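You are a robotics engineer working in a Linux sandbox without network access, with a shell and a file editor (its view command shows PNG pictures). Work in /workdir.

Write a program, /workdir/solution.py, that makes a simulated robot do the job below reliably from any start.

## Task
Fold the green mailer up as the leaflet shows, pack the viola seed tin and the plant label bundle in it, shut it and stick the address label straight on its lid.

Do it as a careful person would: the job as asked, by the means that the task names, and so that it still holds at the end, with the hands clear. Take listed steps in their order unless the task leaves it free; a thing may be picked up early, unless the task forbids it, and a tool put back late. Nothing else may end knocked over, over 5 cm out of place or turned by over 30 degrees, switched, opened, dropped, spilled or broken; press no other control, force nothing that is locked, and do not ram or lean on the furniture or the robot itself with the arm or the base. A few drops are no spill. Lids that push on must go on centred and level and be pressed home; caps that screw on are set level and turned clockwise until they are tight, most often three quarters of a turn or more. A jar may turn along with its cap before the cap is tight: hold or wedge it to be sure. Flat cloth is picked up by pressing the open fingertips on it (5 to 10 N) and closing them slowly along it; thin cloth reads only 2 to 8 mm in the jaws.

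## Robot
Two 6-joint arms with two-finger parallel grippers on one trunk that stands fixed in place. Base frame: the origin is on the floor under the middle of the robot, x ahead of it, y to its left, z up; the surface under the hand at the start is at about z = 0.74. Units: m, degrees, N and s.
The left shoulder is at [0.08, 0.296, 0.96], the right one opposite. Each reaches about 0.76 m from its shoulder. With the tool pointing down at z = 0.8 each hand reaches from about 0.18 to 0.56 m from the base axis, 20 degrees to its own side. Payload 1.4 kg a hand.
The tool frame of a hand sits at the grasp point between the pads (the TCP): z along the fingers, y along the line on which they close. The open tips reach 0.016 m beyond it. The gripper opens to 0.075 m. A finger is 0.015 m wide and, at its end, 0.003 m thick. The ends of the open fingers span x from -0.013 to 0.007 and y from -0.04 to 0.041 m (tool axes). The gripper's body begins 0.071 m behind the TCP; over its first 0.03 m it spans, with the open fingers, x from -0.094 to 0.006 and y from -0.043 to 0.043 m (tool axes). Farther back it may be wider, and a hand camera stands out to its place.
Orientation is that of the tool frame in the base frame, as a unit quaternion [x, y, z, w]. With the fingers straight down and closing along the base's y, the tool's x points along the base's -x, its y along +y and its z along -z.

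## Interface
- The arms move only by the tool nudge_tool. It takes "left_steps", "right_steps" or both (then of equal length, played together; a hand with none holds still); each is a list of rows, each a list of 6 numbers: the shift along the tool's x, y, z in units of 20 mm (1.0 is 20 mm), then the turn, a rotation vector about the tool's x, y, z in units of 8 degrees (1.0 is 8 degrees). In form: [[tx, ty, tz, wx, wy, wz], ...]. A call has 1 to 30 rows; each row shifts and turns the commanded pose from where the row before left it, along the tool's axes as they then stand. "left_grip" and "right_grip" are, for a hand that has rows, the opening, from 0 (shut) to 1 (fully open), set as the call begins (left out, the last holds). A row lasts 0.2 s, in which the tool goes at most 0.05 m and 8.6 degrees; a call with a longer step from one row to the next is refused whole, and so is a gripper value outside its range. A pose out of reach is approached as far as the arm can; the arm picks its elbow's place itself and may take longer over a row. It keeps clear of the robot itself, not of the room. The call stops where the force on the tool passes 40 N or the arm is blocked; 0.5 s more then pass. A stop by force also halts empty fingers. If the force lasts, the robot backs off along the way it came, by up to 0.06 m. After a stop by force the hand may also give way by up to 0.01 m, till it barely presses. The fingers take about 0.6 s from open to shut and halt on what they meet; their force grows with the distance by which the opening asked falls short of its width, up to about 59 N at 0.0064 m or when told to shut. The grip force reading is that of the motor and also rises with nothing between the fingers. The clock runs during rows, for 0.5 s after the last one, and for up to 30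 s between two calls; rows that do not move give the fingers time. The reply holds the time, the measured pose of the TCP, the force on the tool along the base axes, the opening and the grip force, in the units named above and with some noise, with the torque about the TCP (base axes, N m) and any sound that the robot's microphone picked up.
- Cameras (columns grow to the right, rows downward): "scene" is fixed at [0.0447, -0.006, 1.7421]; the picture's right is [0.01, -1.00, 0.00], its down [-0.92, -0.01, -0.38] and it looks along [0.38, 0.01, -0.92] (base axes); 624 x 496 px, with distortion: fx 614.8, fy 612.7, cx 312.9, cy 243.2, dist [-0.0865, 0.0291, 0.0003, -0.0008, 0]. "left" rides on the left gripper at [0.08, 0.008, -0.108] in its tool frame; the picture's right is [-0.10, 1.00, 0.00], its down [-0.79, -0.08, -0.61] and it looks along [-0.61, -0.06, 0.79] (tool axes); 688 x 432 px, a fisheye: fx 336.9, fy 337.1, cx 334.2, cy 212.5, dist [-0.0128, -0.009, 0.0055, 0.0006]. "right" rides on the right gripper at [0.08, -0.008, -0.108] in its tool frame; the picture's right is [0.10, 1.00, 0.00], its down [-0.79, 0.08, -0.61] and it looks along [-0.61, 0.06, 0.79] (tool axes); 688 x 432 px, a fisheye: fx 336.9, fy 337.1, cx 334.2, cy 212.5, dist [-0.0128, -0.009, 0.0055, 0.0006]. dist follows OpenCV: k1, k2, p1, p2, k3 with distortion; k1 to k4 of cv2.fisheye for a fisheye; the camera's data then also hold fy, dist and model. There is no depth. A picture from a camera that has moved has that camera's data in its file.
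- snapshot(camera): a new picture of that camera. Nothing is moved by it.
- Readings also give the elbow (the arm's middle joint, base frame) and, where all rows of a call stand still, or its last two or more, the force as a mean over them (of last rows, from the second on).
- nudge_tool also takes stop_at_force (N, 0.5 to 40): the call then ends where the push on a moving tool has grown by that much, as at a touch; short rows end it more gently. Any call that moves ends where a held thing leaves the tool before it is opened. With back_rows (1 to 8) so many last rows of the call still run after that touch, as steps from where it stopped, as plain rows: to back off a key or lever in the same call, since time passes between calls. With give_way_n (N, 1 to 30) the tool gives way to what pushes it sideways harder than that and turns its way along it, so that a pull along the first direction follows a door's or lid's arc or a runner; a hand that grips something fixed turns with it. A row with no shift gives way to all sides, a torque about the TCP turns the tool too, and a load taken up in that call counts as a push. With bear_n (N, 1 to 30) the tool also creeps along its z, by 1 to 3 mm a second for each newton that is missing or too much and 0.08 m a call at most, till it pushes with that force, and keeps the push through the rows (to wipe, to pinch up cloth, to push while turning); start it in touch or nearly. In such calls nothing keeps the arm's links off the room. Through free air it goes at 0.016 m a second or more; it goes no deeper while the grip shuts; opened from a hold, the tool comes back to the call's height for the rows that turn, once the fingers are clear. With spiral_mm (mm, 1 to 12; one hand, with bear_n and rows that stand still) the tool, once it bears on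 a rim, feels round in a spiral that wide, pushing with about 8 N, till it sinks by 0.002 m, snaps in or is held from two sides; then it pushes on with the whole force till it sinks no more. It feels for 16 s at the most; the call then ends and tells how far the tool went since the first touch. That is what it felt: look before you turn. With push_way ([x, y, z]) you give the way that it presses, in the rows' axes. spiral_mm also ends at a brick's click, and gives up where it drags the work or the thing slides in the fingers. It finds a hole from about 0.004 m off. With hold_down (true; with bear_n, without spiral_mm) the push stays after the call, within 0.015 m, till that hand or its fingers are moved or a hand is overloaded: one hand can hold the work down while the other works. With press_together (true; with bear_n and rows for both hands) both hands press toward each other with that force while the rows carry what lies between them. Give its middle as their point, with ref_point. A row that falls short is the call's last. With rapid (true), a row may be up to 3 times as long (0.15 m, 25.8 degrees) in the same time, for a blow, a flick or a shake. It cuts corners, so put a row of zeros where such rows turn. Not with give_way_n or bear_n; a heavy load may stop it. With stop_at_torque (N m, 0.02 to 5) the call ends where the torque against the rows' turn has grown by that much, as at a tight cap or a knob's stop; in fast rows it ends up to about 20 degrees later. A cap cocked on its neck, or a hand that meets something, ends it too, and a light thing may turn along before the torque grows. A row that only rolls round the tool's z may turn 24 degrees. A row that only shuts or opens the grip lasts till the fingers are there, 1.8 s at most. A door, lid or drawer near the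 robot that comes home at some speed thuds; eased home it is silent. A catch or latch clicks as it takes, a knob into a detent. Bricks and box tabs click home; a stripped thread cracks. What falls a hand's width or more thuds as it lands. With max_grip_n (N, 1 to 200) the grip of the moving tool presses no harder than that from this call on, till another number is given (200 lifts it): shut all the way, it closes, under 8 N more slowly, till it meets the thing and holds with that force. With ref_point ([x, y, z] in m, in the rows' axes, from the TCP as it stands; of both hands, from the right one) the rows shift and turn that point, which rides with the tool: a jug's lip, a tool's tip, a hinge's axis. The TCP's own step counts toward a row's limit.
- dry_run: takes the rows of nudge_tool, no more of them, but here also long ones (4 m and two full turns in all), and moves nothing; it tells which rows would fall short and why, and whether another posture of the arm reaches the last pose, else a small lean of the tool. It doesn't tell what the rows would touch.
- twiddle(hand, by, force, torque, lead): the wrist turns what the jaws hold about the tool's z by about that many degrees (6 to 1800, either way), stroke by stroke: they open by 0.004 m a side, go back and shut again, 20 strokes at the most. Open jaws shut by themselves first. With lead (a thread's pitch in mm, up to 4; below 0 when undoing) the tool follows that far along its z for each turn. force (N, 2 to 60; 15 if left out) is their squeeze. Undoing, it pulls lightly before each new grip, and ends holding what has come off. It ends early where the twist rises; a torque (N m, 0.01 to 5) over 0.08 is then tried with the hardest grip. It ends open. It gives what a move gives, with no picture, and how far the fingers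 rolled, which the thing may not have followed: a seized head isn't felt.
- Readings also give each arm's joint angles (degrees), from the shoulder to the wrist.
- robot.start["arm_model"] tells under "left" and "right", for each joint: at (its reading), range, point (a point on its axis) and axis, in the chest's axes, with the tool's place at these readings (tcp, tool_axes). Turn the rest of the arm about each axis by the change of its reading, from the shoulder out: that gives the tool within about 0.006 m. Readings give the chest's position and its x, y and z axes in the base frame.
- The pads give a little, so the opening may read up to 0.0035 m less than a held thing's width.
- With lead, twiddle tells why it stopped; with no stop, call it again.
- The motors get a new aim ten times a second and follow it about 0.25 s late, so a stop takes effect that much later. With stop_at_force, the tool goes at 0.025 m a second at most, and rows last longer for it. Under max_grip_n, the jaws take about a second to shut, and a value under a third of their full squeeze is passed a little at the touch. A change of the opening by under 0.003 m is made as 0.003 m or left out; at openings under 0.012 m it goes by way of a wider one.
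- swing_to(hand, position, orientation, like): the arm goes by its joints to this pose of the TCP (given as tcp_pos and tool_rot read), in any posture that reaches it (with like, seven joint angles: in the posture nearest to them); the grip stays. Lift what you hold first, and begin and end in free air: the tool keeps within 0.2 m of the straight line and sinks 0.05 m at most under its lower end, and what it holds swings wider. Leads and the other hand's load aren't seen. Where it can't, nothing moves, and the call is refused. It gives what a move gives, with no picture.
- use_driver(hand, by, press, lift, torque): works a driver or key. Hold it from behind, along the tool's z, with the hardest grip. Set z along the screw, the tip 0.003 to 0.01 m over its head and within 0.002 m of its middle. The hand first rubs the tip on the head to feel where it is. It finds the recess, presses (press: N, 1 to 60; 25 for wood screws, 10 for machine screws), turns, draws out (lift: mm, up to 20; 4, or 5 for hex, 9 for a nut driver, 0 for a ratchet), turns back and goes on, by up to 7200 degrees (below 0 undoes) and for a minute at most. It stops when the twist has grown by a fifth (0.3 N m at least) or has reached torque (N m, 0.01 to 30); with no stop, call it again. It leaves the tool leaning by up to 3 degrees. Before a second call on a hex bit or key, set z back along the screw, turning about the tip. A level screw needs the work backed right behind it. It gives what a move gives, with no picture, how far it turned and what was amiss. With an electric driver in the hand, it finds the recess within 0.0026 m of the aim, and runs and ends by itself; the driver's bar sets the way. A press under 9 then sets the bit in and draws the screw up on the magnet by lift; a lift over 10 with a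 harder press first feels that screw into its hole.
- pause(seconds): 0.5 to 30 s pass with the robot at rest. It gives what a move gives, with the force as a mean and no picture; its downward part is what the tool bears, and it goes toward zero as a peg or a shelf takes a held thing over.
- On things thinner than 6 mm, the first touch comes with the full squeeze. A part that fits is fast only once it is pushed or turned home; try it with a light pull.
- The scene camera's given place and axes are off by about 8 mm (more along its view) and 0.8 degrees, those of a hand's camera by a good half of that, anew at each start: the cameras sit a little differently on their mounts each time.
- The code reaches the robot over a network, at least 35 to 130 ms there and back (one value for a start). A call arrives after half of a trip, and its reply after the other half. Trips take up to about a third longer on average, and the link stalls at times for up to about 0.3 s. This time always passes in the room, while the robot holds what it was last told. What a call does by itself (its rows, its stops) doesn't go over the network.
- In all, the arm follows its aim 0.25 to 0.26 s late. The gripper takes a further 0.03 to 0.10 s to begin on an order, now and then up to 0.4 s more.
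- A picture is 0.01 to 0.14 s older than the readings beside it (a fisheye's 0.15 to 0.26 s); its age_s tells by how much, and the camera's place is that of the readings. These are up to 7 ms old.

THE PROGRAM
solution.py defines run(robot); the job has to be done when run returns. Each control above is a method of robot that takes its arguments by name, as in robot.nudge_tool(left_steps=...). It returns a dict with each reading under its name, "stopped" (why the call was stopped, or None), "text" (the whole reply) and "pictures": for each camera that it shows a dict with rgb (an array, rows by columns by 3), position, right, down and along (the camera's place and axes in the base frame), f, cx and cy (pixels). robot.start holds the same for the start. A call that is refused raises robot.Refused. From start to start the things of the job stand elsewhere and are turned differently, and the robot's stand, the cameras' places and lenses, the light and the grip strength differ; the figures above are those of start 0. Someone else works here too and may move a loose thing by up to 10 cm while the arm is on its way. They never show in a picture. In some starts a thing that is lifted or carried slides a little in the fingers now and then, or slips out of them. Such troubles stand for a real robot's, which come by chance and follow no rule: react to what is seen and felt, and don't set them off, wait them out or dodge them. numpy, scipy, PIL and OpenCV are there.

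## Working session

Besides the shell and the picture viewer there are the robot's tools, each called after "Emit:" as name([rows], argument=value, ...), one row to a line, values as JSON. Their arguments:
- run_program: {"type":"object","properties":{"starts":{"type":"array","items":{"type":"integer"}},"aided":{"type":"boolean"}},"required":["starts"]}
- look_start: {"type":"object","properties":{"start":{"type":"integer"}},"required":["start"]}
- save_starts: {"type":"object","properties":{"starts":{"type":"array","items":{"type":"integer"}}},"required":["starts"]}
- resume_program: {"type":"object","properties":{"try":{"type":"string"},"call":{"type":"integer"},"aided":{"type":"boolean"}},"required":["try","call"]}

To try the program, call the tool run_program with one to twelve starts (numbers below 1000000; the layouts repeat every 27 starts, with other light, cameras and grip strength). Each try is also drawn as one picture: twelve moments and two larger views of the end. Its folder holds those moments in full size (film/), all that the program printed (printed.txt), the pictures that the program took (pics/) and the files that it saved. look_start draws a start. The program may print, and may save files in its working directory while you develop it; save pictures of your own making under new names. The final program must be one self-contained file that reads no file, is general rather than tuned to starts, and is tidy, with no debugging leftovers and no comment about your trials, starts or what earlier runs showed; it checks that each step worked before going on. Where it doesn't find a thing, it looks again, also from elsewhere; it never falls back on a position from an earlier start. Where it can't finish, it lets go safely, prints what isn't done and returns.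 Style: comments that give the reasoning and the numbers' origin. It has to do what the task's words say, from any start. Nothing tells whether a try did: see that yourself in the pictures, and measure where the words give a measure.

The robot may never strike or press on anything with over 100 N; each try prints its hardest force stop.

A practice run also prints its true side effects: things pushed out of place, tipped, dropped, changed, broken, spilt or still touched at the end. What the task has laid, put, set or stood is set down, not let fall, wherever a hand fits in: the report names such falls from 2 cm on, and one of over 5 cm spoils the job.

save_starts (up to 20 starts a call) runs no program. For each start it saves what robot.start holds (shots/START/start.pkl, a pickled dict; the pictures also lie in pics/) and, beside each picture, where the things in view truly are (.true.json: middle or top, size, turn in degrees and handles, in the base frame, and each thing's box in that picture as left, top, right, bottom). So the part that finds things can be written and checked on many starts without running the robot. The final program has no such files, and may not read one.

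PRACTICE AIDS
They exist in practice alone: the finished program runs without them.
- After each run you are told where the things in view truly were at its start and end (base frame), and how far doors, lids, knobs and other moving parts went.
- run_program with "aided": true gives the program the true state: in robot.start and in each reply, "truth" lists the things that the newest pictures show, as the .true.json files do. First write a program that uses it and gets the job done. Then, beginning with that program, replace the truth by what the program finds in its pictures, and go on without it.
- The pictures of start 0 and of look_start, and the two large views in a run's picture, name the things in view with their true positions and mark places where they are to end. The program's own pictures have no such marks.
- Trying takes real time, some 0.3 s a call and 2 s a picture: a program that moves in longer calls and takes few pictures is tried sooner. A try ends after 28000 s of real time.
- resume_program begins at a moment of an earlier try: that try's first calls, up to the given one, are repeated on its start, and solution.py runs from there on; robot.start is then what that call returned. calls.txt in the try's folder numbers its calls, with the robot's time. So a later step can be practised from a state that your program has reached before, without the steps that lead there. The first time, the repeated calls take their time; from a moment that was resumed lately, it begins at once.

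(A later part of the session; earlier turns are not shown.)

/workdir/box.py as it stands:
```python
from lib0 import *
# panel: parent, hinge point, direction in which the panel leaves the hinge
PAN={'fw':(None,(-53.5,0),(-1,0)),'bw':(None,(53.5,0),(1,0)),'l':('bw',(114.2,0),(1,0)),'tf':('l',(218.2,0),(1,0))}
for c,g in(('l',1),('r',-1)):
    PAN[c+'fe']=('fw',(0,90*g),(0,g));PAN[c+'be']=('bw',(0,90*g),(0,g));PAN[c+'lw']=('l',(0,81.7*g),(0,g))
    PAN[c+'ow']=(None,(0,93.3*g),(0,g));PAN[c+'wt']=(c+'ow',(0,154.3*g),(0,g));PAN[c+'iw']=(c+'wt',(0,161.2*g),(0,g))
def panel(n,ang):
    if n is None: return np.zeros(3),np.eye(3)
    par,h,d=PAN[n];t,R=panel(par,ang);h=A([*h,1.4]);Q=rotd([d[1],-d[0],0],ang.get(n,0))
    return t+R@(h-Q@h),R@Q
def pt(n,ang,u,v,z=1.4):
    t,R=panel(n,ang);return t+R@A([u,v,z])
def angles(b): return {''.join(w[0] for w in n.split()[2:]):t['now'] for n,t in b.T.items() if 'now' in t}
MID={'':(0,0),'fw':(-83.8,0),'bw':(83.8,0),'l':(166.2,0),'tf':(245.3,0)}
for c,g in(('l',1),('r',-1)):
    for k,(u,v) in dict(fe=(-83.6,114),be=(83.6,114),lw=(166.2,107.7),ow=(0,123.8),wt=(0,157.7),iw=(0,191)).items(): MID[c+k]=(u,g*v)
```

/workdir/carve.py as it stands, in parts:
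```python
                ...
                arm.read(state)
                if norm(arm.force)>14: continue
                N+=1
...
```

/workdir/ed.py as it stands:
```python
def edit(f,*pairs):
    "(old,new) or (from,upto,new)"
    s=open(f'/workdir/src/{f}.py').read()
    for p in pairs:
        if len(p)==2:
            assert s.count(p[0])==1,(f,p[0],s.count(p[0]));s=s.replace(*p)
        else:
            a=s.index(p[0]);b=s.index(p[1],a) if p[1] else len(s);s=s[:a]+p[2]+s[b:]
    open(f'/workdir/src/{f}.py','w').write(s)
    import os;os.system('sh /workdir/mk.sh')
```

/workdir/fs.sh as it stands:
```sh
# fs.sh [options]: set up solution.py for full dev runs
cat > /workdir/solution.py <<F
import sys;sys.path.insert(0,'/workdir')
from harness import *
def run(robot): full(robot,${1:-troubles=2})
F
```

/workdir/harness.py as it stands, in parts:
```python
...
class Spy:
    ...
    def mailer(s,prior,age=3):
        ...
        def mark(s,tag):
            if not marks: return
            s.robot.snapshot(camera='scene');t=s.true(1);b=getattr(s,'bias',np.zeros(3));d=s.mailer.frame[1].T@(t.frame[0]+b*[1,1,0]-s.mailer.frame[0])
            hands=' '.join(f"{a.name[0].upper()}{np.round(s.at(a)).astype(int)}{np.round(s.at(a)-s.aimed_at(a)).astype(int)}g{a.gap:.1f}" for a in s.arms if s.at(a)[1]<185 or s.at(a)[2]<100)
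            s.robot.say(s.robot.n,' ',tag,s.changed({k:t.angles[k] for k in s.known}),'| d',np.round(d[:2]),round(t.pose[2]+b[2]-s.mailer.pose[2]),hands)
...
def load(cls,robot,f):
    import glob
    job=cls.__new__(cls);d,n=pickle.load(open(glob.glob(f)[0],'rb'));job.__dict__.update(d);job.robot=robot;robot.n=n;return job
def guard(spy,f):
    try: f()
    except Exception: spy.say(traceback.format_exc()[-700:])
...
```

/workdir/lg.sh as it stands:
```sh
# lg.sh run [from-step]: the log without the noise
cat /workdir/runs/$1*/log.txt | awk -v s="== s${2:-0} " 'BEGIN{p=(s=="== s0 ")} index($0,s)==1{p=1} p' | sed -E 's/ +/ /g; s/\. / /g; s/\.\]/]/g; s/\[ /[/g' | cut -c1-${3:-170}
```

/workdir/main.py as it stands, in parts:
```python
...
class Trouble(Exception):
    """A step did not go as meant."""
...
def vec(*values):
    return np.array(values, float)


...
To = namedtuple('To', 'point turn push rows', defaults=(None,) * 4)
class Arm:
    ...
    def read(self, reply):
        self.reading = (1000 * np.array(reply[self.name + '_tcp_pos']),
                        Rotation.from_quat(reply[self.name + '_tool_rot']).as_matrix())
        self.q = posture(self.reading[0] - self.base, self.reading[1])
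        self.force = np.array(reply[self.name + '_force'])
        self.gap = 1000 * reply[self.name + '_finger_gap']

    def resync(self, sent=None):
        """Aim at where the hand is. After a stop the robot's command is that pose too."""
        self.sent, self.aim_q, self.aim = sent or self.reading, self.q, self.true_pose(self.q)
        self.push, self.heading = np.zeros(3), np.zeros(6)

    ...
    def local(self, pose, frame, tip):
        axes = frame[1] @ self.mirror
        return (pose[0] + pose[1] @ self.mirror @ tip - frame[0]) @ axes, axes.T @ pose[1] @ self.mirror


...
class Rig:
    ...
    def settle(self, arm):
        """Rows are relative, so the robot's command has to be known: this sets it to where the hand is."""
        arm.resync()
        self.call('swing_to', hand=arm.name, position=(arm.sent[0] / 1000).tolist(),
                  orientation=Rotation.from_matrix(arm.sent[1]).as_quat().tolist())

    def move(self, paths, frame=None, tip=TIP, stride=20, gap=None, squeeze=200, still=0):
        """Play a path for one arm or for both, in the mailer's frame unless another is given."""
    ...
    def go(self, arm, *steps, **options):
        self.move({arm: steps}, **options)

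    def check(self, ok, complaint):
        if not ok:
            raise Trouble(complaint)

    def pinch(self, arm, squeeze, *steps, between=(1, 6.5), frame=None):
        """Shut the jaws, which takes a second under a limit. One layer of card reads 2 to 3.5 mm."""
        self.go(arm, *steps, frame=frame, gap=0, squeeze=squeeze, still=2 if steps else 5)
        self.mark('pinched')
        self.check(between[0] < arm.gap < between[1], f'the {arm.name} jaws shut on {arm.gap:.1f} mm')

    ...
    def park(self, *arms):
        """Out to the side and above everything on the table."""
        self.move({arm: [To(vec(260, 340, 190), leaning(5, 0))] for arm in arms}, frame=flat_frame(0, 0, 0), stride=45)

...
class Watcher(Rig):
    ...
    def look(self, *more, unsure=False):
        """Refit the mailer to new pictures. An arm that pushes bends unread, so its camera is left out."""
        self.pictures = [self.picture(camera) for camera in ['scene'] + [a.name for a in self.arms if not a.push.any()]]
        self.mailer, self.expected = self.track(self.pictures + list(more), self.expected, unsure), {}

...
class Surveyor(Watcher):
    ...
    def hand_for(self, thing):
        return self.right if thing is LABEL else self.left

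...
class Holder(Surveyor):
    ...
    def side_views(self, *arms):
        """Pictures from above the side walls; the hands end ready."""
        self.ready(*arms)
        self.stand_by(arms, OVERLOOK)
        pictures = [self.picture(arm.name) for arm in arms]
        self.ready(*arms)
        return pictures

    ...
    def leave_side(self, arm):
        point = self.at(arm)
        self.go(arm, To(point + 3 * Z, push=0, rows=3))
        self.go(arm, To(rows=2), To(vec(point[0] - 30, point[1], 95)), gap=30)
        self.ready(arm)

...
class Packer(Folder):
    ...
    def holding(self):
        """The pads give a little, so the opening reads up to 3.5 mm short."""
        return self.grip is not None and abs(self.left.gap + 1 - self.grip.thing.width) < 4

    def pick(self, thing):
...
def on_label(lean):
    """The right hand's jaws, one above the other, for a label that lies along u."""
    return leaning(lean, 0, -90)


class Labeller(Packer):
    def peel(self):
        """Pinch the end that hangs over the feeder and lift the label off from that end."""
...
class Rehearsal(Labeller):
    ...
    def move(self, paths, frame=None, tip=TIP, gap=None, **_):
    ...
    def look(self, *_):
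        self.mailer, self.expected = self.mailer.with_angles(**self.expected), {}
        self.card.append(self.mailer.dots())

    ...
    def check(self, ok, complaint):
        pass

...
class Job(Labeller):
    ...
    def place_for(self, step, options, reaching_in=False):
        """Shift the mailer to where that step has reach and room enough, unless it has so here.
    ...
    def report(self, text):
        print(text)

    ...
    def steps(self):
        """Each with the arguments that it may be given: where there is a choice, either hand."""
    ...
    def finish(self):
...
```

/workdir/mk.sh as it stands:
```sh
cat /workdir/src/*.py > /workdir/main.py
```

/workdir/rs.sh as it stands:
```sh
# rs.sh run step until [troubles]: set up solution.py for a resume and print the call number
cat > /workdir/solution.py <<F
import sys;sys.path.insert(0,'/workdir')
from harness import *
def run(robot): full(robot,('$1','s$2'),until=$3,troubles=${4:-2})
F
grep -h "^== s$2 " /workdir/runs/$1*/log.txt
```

```bash
cd /workdir; python - <<'E'
import pickle,glob
for run,h,rng in(('100_start2','left',(293,301)),('100_start2','left',(340,348)),('100_start2','right',(430,435)),('099_start5','left',(403,408))):
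    L=pickle.load(open(f'/workdir/runs/{run}/logs.pkl','rb'))
    for n,k,r,i in L:
        if rng[0]<=i<=rng[1] and n=='nudge_tool': print(i,{a:b for a,b in k.items() if 'steps' not in a},r[h+'_finger_gap'],r[h+'_grip_force'],r[h+'_force'],r['clock'])
    print()
E
```

```text
293 {'left_grip': 0.0, 'max_grip_n': 200} 0.0086 36.5 [1.2, -0.3, 2.1] 605.2
295 {'left_grip': 0.0, 'max_grip_n': 12} 0.0086 35.9 [1.9, -0.7, 1.1] 606.4
296 {} 0.0086 36.3 [-3.2, 2.1, 19.1] 607.6
298 {} 0.0086 36.2 [-4.2, 2.4, 25.6] 608.8
300 {} 0.0086 36.1 [-4.3, 1.7, 28.5] 610.0

340 {'left_grip': 0.0, 'max_grip_n': 200} 0.0084 50.9 [1.6, -0.8, 0.7] 684.2
342 {'left_grip': 0.0, 'max_grip_n': 12} 0.009 12.9 [1.1, -1.4, 0.8] 685.4
343 {} 0.009 13.3 [-1.5, -0.3, 13.1] 686.6
345 {} 0.0092 14.3 [-0.7, 0.4, 16.5] 687.8
347 {} 0.009 13.6 [-0.9, -0.2, 21.6] 689.0

430 {'right_grip': 0.0, 'max_grip_n': 200} 0.0085 45.1 [0.7, -0.4, 2.1] 813.9
432 {'right_grip': 0.0, 'max_grip_n': 12} 0.009 12.6 [0.1, -1.2, 1.8] 815.2
433 {} 0.0092 13.7 [-1.1, -1.1, 14.8] 816.3
435 {} 0.0092 13.6 [0.2, -0.2, -0.6] 817.5

403 {'left_grip': 0.0, 'max_grip_n': 200} 0.0085 43.4 [-0.6, -0.3, 1.7] 847.9
405 {'left_grip': 0.0, 'max_grip_n': 12} 0.0092 13.8 [-0.2, 0.1, 2.0] 849.4
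406 {} 0.0092 14.7 [-2.5, 2.2, 14.5] 850.7
408 {} 0.0092 14.2 [0.3, 0.7, -1.2] 852.2
```

```bash
cd /workdir && cat > solution.py <<'E'
import sys;sys.path.insert(0,'/workdir')
def run(robot):
    z=[[0]*6]
    def g(n,**k):
        r=robot.nudge_tool(left_steps=z*n,**k);print(k,r['left_finger_gap'],r['left_grip_force'],[l for l in r['text'].split('\n') if 'heard' in l])
    print(robot.start['left_grip_force'])
    g(3,left_grip=0.0,max_grip_n=12)
    g(3,left_grip=0.0,max_grip_n=13)
    g(3,left_grip=0.0,max_grip_n=7)
    g(3,left_grip=11.5/75)
    g(6,left_grip=0.0,max_grip_n=14)
    g(3,left_grip=0.0,max_grip_n=200)
    g(3,left_grip=0.0,max_grip_n=12)
E
grep -n "" runs/100_start2/calls.txt | sed -n '1,3p;292,296p'
```

```text
1:1 0.8 s swing_to
2:2 1.6 s swing_to
3:3 1.6 s snapshot
292:292 603.0 s snapshot
293:293 605.2 s nudge_tool
294:294 605.2 s snapshot
295:295 606.4 s nudge_tool
296:296 607.6 s nudge_tool
```

Emit:
resume_program(try="100_start2", call=295)

```text
start 2: the program ran to its end; ended at 615 s after 7 calls; force stops 0; side effects: sp box right side is still touched; sp box left side is still touched; sp box left inner is still touched; picture: runs/101_start2/film.png
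truly, at the start (base frame, m): green mailer middle [0.365, -0.032, 0.741], turned -77.0 degrees; viola seed tin middle [0.429, 0.368, 0.748], turned -160.0 degrees; green mailer inside top [0.369, -0.031, 0.743], turned -77.0 degrees; plant label bundle middle [0.458, 0.235, 0.748], turned 170.0 degrees; address label middle [0.461, -0.362, 0.815], turned -71.0 degrees; green mailer right front ear middle [0.311, -0.161, 0.741], turned to -0.0 degrees (shut 90.0, open 0.0); green mailer front wall middle [0.284, -0.051, 0.741], turned to 0.0 degrees (shut 90.0, open 0.0); green mailer right outer wall middle [0.394, -0.152, 0.741], turned to -0.0 degrees (shut 90.0, open 0.0); green mailer right wall top middle [0.402, -0.185, 0.741], turned to 0.0 degrees (shut 90.0, open 0.0); green mailer right inner wall middle [0.409, -0.218, 0.741], turned to 0.0 degrees (shut 90.0, open 0.0); green mailer right back ear middle [0.472, -0.123, 0.741], turned to 0.0 degrees (shut 90.0, open 0.0); green mailer back wall middle [0.447, -0.012, 0.741], turned to -0.0 degrees (shut 90.0, open 0.0); green mailer left inner wall middle [0.321, 0.154, 0.741], turned to 0.0 degrees (shut 90.0, open 0.0); green mailer left wall top middle [0.329, 0.122, 0.741], turned to 0.0 degrees (shut 90.0, open 0.0); green mailer left front ear middle [0.259, 0.06, 0.741], turned to -0.0 degrees (shut 90.0, open 0.0); green mailer left outer wall middle [0.337, 0.089, 0.741], turned to -0.0 degrees (shut 90.0, open 0.0)
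truly, at the end (base frame, m): green mailer middle [0.417, -0.027, 0.741], turned -91.0 degrees; viola seed tin middle [0.429, 0.368, 0.748], turned -160.0 degrees; green mailer inside top [0.421, -0.027, 0.743], turned -91.0 degrees; plant label bundle middle [0.458, 0.235, 0.748], turned 170.0 degrees; address label middle [0.461, -0.362, 0.815], turned -71.0 degrees; green mailer left inner wall middle [0.418, 0.06, 0.775], turned to 110.9 degrees (shut 90.0, open 0.0); green mailer left outer wall middle [0.418, 0.066, 0.772], turned to 90.0 degrees (shut 90.0, open 0.0); green mailer right outer wall middle [0.415, -0.151, 0.741], turned to -0.1 degrees (shut 90.0, open 0.0); green mailer left front ear middle [0.386, 0.063, 0.772], turned to 89.5 degrees (shut 90.0, open 0.0); green mailer left wall top middle [0.418, 0.063, 0.804], turned to 69.1 degrees (shut 90.0, open 0.0); green mailer right wall top middle [0.415, -0.185, 0.741], turned to 1.3 degrees (shut 90.0, open 0.0); green mailer left back ear middle [0.451, 0.062, 0.773], turned to 89.5 degrees (shut 90.0, open 0.0); green mailer right front ear middle [0.384, -0.115, 0.772], turned to 95.3 degrees (shut 90.0, open 0.0); green mailer right back ear middle [0.449, -0.114, 0.773], turned to 98.7 degrees (shut 90.0, open 0.0); green mailer right inner wall middle [0.414, -0.219, 0.742], turned to -0.0 degrees (shut 90.0, open 0.0); green mailer front wall middle [0.362, -0.027, 0.772], turned to 86.3 degrees (shut 90.0, open 0.0)
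truly, parts that move: green mailer right front ear turns from 90 (shut) to 0 (open) degrees: -0 at the start, -0 to 95.4 on the way, 95.3 at the end; green mailer front wall turns from 90 (shut) to 0 (open) degrees: 0 at the start, 0 to 92.6 on the way, 86.3 at the end; green mailer right outer wall turns from 90 (shut) to 0 (open) degrees: -0 at the start, -0.1 to 0.9 on the way, -0.1 at the end; green mailer right wall top turns from 90 (shut) to 0 (open) degrees: 0 at the start, 0 to 1.3 on the way, 1.3 at the end; green mailer right inner wall turns from 90 (shut) to 0 (open) degrees: 0 at the start, 0 to 0 on the way, -0 at the end; green mailer right back ear turns from 90 (shut) to 0 (open) degrees: 0 at the start, 0 to 98.8 on the way, 98.7 at the end; green mailer back wall turns from 90 (shut) to 0 (open) degrees: -0 at the start, -0 to 92.4 on the way, 83.4 at the end; green mailer left inner wall turns from 90 (shut) to 0 (open) degrees: 0 at the start, -0.1 to 111 on the way, 110.9 at the end
35.9
{'left_grip': 0.0, 'max_grip_n': 12} 0.0086 36.2 []
{'left_grip': 0.0, 'max_grip_n': 13} 0.0086 36.4 []
{'left_grip': 0.0, 'max_grip_n': 7} 0.0086 36.4 []
{'left_grip': 0.15333333333333332} 0.0117 0.7 []
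{'left_grip': 0.0, 'max_grip_n': 14} 0.009 13.4 []
{'left_grip': 0.0, 'max_grip_n': 200} 0.0084 51.1 []
{'left_grip': 0.0, 'max_grip_n': 12} 0.009 13.0 []
```

```bash
cd /workdir && cat > e1.py <<'E'
from ed import edit
edit('7_fold',
('''        self.go(arm, To(vec(0, 90, 15), rows=3), gap=0, still=5)''','''        self.leave_side(arm)

    def press_side''',
'''        for squeeze in (12, 12, 18):
            self.go(arm, To(vec(0, 90, 15), rows=3), gap=0, still=5)
            self.mark('squeezed')
            # A hard squeeze locks the layers by friction. Jaws that have jammed do not take a new limit.
            self.go(arm, gap=0, squeeze=squeeze, still=2)
            for force in (10, 16, 22):
                if arm.squeeze < 25 and self.sounds.count('click') < 2:
                    self.go(arm, To(vec(0, 90, 14), push=-force * Z, rows=2), still=1)
                    self.mark(force)
            if self.sounds.count('click') >= 2:
                break
            self.go(arm, To(push=0))
            self.go(arm, To(rows=2), To(vec(0, 90, 18)), gap=12.5)
'''))
edit('3_arm',("""        self.gap = 1000 * reply[self.name + '_finger_gap']
""","""        self.gap, self.squeeze = 1000 * reply[self.name + '_finger_gap'], reply[self.name + '_grip_force']
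"""),("""        self.force = np.array(reply[self.name + '_force'])
""",""))
E
grep -n "\.force" src/*.py harness.py; python e1.py; sed -i 's/if norm(arm.force)>14: continue/pass/' carve.py; sh rs.sh 098_start2 6 6
python - <<'E'
s=open('/workdir/harness.py').read()
s=s.replace("job.robot=robot;robot.n=n;return job","job.robot=robot;robot.n=n\n    for a in job.arms: a.read(robot.start)\n    return job")
open('/workdir/harness.py','w').write(s)
E
```

```text
src/3_arm.py:99:        self.force = np.array(reply[self.name + '_force'])
== s6 fold one side wall call 239 clock 524.3
```

Emit:
resume_program(try="098_start2", call=239, aided=true)

```text
start 2: the program ran to its end; ended at 619 s after 68 calls; force stops 0; side effects: none; picture: runs/102_start2/film.png
truly, at the start (base frame, m): green mailer middle [0.365, -0.032, 0.741], turned -77.0 degrees; viola seed tin middle [0.429, 0.368, 0.748], turned -160.0 degrees; green mailer inside top [0.369, -0.031, 0.743], turned -77.0 degrees; plant label bundle middle [0.458, 0.235, 0.748], turned 170.0 degrees; address label middle [0.461, -0.362, 0.815], turned -71.0 degrees; green mailer right front ear middle [0.311, -0.161, 0.741], turned to -0.0 degrees (shut 90.0, open 0.0); green mailer front wall middle [0.284, -0.051, 0.741], turned to 0.0 degrees (shut 90.0, open 0.0); green mailer right outer wall middle [0.394, -0.152, 0.741], turned to -0.0 degrees (shut 90.0, open 0.0); green mailer right wall top middle [0.402, -0.185, 0.741], turned to 0.0 degrees (shut 90.0, open 0.0); green mailer right inner wall middle [0.409, -0.218, 0.741], turned to 0.0 degrees (shut 90.0, open 0.0); green mailer right back ear middle [0.472, -0.123, 0.741], turned to 0.0 degrees (shut 90.0, open 0.0);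 green mailer back wall middle [0.447, -0.012, 0.741], turned to -0.0 degrees (shut 90.0, open 0.0); green mailer left inner wall middle [0.321, 0.154, 0.741], turned to 0.0 degrees (shut 90.0, open 0.0); green mailer left wall top middle [0.329, 0.122, 0.741], turned to 0.0 degrees (shut 90.0, open 0.0); green mailer left front ear middle [0.259, 0.06, 0.741], turned to -0.0 degrees (shut 90.0, open 0.0); green mailer left outer wall middle [0.337, 0.089, 0.741], turned to -0.0 degrees (shut 90.0, open 0.0)
truly, at the end (base frame, m): green mailer middle [0.42, -0.027, 0.742], turned -91.0 degrees; viola seed tin middle [0.429, 0.368, 0.748], turned -160.0 degrees; green mailer inside top [0.424, -0.027, 0.743], turned -91.0 degrees; plant label bundle middle [0.458, 0.235, 0.748], turned 170.0 degrees; address label middle [0.461, -0.362, 0.815], turned -71.0 degrees; green mailer right lid wing middle [0.47, -0.132, 0.855], turned to 0.3 degrees (shut 90.0, open 0.0); green mailer left lid wing middle [0.476, 0.076, 0.855], turned to -3.8 degrees (shut 90.0, open 0.0); green mailer right inner wall middle [0.417, -0.218, 0.742], turned to -0.0 degrees (shut 90.0, open 0.0); green mailer left wall top middle [0.422, 0.063, 0.803], turned to 80.1 degrees (shut 90.0, open 0.0); green mailer right wall top middle [0.417, -0.185, 0.742], turned to 1.3 degrees (shut 90.0, open 0.0); green mailer right front ear middle [0.387, -0.114, 0.772], turned to 94.7 degrees (shut 90.0, open 0.0); green mailer left outer wall middle [0.422, 0.067, 0.772], turned to 89.6 degrees (shut 90.0, open 0.0); green mailer right outer wall middle [0.418, -0.151, 0.742], turned to -0.0 degrees (shut 90.0, open 0.0); green mailer left inner wall middle [0.422, 0.059, 0.774], turned to 99.2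 degrees (shut 90.0, open 0.0); green mailer right back ear middle [0.45, -0.114, 0.772], turned to 98.6 degrees (shut 90.0, open 0.0); green mailer left back ear middle [0.453, 0.063, 0.772], turned to 89.5 degrees (shut 90.0, open 0.0)
truly, parts that move: green mailer right front ear turns from 90 (shut) to 0 (open) degrees: -0 at the start, -0 to 95.4 on the way, 94.7 at the end; green mailer front wall turns from 90 (shut) to 0 (open) degrees: 0 at the start, 0 to 92.6 on the way, 87.8 at the end; green mailer right outer wall turns from 90 (shut) to 0 (open) degrees: -0 at the start, -0.2 to 0.9 on the way, -0 at the end; green mailer right wall top turns from 90 (shut) to 0 (open) degrees: 0 at the start, 0 to 1.4 on the way, 1.3 at the end; green mailer right inner wall turns from 90 (shut) to 0 (open) degrees: 0 at the start, 0 to 0 on the way, -0 at the end; green mailer right back ear turns from 90 (shut) to 0 (open) degrees: 0 at the start, 0 to 98.8 on the way, 98.6 at the end; green mailer back wall turns from 90 (shut) to 0 (open) degrees: -0 at the start, -0 to 92.5 on the way, 87.7 at the end; green mailer left inner wall turns from 90 (shut) to 0 (open) degrees: 0 at the start, -0.1 to 111.8 on the way, 99.2 at the end
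```

```bash
cd /workdir && sh lg.sh 102 0 150 | tail -22
```

```text
== s6 fold one side wall call 239 clock 0
243 LOOK [412 -33 -1] lwt=-0 ERR lbe=107(98)
245 seat lbe=98 fw=93 rbe=99 bw=67 | d [2 1] -1 L[-57 64 47][-1 2 0]g0.0 R[4 33 4][-3 -2 1]g40.4
250 pinched llw=13 fw=87 | d [3 0] -1 L[91 104 110][1 3 -2]g2.1 R[4 33 4][-3 -2 1]g40.4
252 seat llw=-8 l=4 bw=92 | d [2 0] -1 L[54 105 114][3 3 -4]g2.1 R[4 33 4][-3 -2 1]g40.4
257 LOOK [415 -34 -2] fw=91 bw=85 lbe=105 rbe=102 llw=-3 ERR lbe=105(98)
264 edge9 l=6 lbe=98 fw=87 rbe=99 liw=-0 | d [-0 2] 0 L[2 185 14][-7 1 0]g75.0 R[2 29 5][-3 -4 2]g40.8
267 prised liw=16 | d [0 2] 0 L[0 123 88][-8 -9 -2]g75.0 R[3 31 4][-1 -2 1]g40.5
270 LOOK [416 -32 -3] fw=91 lbe=103 rbe=102 lwt=6 liw=10 ERR liw=10(16)
274 pinched fw=87 low=3 rbe=99 liw=26 | d [-1 1] 0 L[-3 193 27][-3 0 1]g2.3 R[2 33 5][-1 -2 2]g40.5
276 top lwt=1 lbe=98 low=85 liw=9 | d [-1 1] 0 L[-2 94 108][-2 1 0]g2.3 R[2 32 4][-1 -3 1]g40.4
281 LOOK [418 -32 -3] fw=91 lbe=103 rbe=102 low=41 lwt=9 ERR lwt=9(1) liw=7(14)
286 LOOK [420 -31 -2] rbe=99 ERR lwt=8(1) liw=7(14)
289 arc lwt=90 lfe=94 rfe=95 lbe=92 low=89 liw=46 | d [-3 1] 0 L[1 98 40][-2 8 -10]g49.9 R[-3 130 6][1 0 3]g40.1
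292 down lfe=90 lbe=90 fw=87 liw=57 | d [-3 2] 0 L[2 76 22][2 -1 4]g36.0 R[-2 130 6][1 0 3]g40.1
294 squeezed lwt=68 liw=112 | d [0 1] -1 L[7 90 22][7 0 7]g8.4 R[-2 131 6][1 0 3]g40.1
297 10 lwt=77 liw=103 | d [0 1] -1 L[5 91 20][5 1 6]g9.2 R[-2 131 6][2 0 3]g40.1
 ! 298 heard: click, click
299 16 lwt=81 liw=100 | d [0 1] -1 L[4 93 13][4 3 -1]g9.3 R[-2 131 6][2 0 3]g40.1
307 LOOK [421 -34 -3] fw=91 bw=88
```

```bash
cd /workdir && cat > e1.py <<'E'
from ed import edit
edit('A_job',
('''    def back_off(self):''','''    def attempt(self''',
'''    def withdraw(self):
        """Take the push out, let go of the card and draw the hands back along their fingers, then
        out to the sides. A hand that cannot go yet tries again once the other has gone."""
        for arm in self.arms:
            arm.resync(arm.sent)
        for arm in 2 * sorted(self.arms, key=lambda arm: arm is self.carrier()):
            try:
                self.move({hand: [To(rows=4)] for hand in self.arms})
                point, turn = arm.local(arm.aim, self.mailer.frame, TIP)
                if point[2] < 100 or point[1] < 150 and point[2] < 230:
                    self.go(arm, To(rows=2), To(point - 70 * turn[:, 2] + 10 * Z), stride=12,
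                            gap=None if arm is self.carrier() else min(OPEN, arm.gap + 14))
                u, v, z = self.at(arm)
                self.go(arm, To(vec(u, max(v, READY.point[1]), max(z, 100))))
            except Trouble as trouble:
                self.report(f'While backing off: {trouble}.')
                arm.resync(arm.sent)

    def back_off(self):
        """After a mishap the creases may be anywhere, so it takes a good look."""
        if self.room is None:
            return self.park(*self.arms)
        self.withdraw()
        for arm in self.arms:
            self.settle(arm)
        self.look(*self.side_views(*[arm for arm in self.arms if arm is not self.carrier()]), unsure=True)

    def give_up(self):
        if self.room is not None:
            self.withdraw()
            if self.carrier():
                self.put_back()
        self.park(*self.arms)

'''),
('''        for left in reversed(range(tries)):
            try:
                if step in''','''    def steps(self):''',
'''        for count in range(tries):
            try:
                if count:
                    self.back_off()
                if step in (Job.survey, Job.pack, Job.label):  # these see to the mailer's place themselves
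                    step(self, *options[0])
                else:
                    step(self, *self.place_for(step, options))
                self.done.append(title)
                return
            except Trouble as trouble:
                self.report(f'While trying to {title}: {trouble}.')
        raise Trouble(f'{tries} tries to {title} failed')

'''),
("def attempt(self, title, step, options, tries=4):","def attempt(self, title, step, options, tries=5):"),
('''    def finish(self):''','''def run(robot)''',
'''    def finish(self):
        try:
            while len(self.done) < len(self.steps()):
                self.attempt(*self.steps()[len(self.done)])
            print('The mailer is folded, packed, shut and labelled.')
        except (Trouble, ArithmeticError, ValueError, cv2.error) as trouble:
            print(f'Giving up: {trouble}. Not done:', ', '.join(title for title, *_ in self.steps() if title not in self.done))
            with suppress(Trouble):
                self.give_up()


'''))
edit('1_base',("from copy import copy","from contextlib import suppress\nfrom copy import copy"))
edit('8_pack',
('''    def holding(self):''','''    def pick(self''',
'''    def carrier(self):
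        """The hand that has a thing in it. The pads give a little, so the opening reads up to 3.5 mm short."""
        if self.grip and (self.grip.thing is LABEL or abs(self.left.gap + 1 - self.grip.thing.width) < 4):
            return self.hand_for(self.grip.thing)
        return None

    def put_back(self):
        """Set down what is in the hand where it was taken from."""
        arm, grip = self.carrier(), self.grip
        self.go(arm, To(grip.point + 100 * Z, grip.turn), To(grip.point + 15 * Z), To(grip.point, rows=4), frame=grip.frame)
        self.go(arm, To(rows=3), To(grip.point - 70 * grip.turn[:, 2]), frame=grip.frame, gap=min(OPEN, arm.gap + 20))
        self.grip = None

'''),
("Grip = namedtuple('Grip', 'thing frame pitch turn')","Grip = namedtuple('Grip', 'thing frame point turn pitch')"),
("Grip(thing, frame, pitch, turn)","Grip(thing, frame, GRIP_HEIGHT * Z, turn, pitch)"),
("self.check(self.holding(), f'the jaws missed","self.check(self.carrier(), f'the jaws missed"),
("self.check(self.holding(), f'the {thing.name} slipped","self.check(self.carrier(), f'the {thing.name} slipped"),
("if not self.holding():","if not self.carrier():"))
edit('9_label',
('''        self.pinch(arm, 20, between=(-1, 2))
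''','''        self.pinch(arm, 20, between=(-1, 2))
        self.grip = Grip(LABEL, frame, end + vec(15, 0, 2), on_label(42), 42)
'''),
('''        self.go(self.right, To(start, rows=2), gap=12, still=2)
''','''        self.go(self.right, To(start, rows=2), gap=12, still=2)
        self.grip = None
'''),
('''        self.place_for(Labeller.stick, [()])
        self.peel()
''','''        if not self.carrier():
            self.place_for(Labeller.stick, [()])
            self.peel()
'''))
E
python e1.py; sh fs.sh troubles=3
```

```text
(no output)
```

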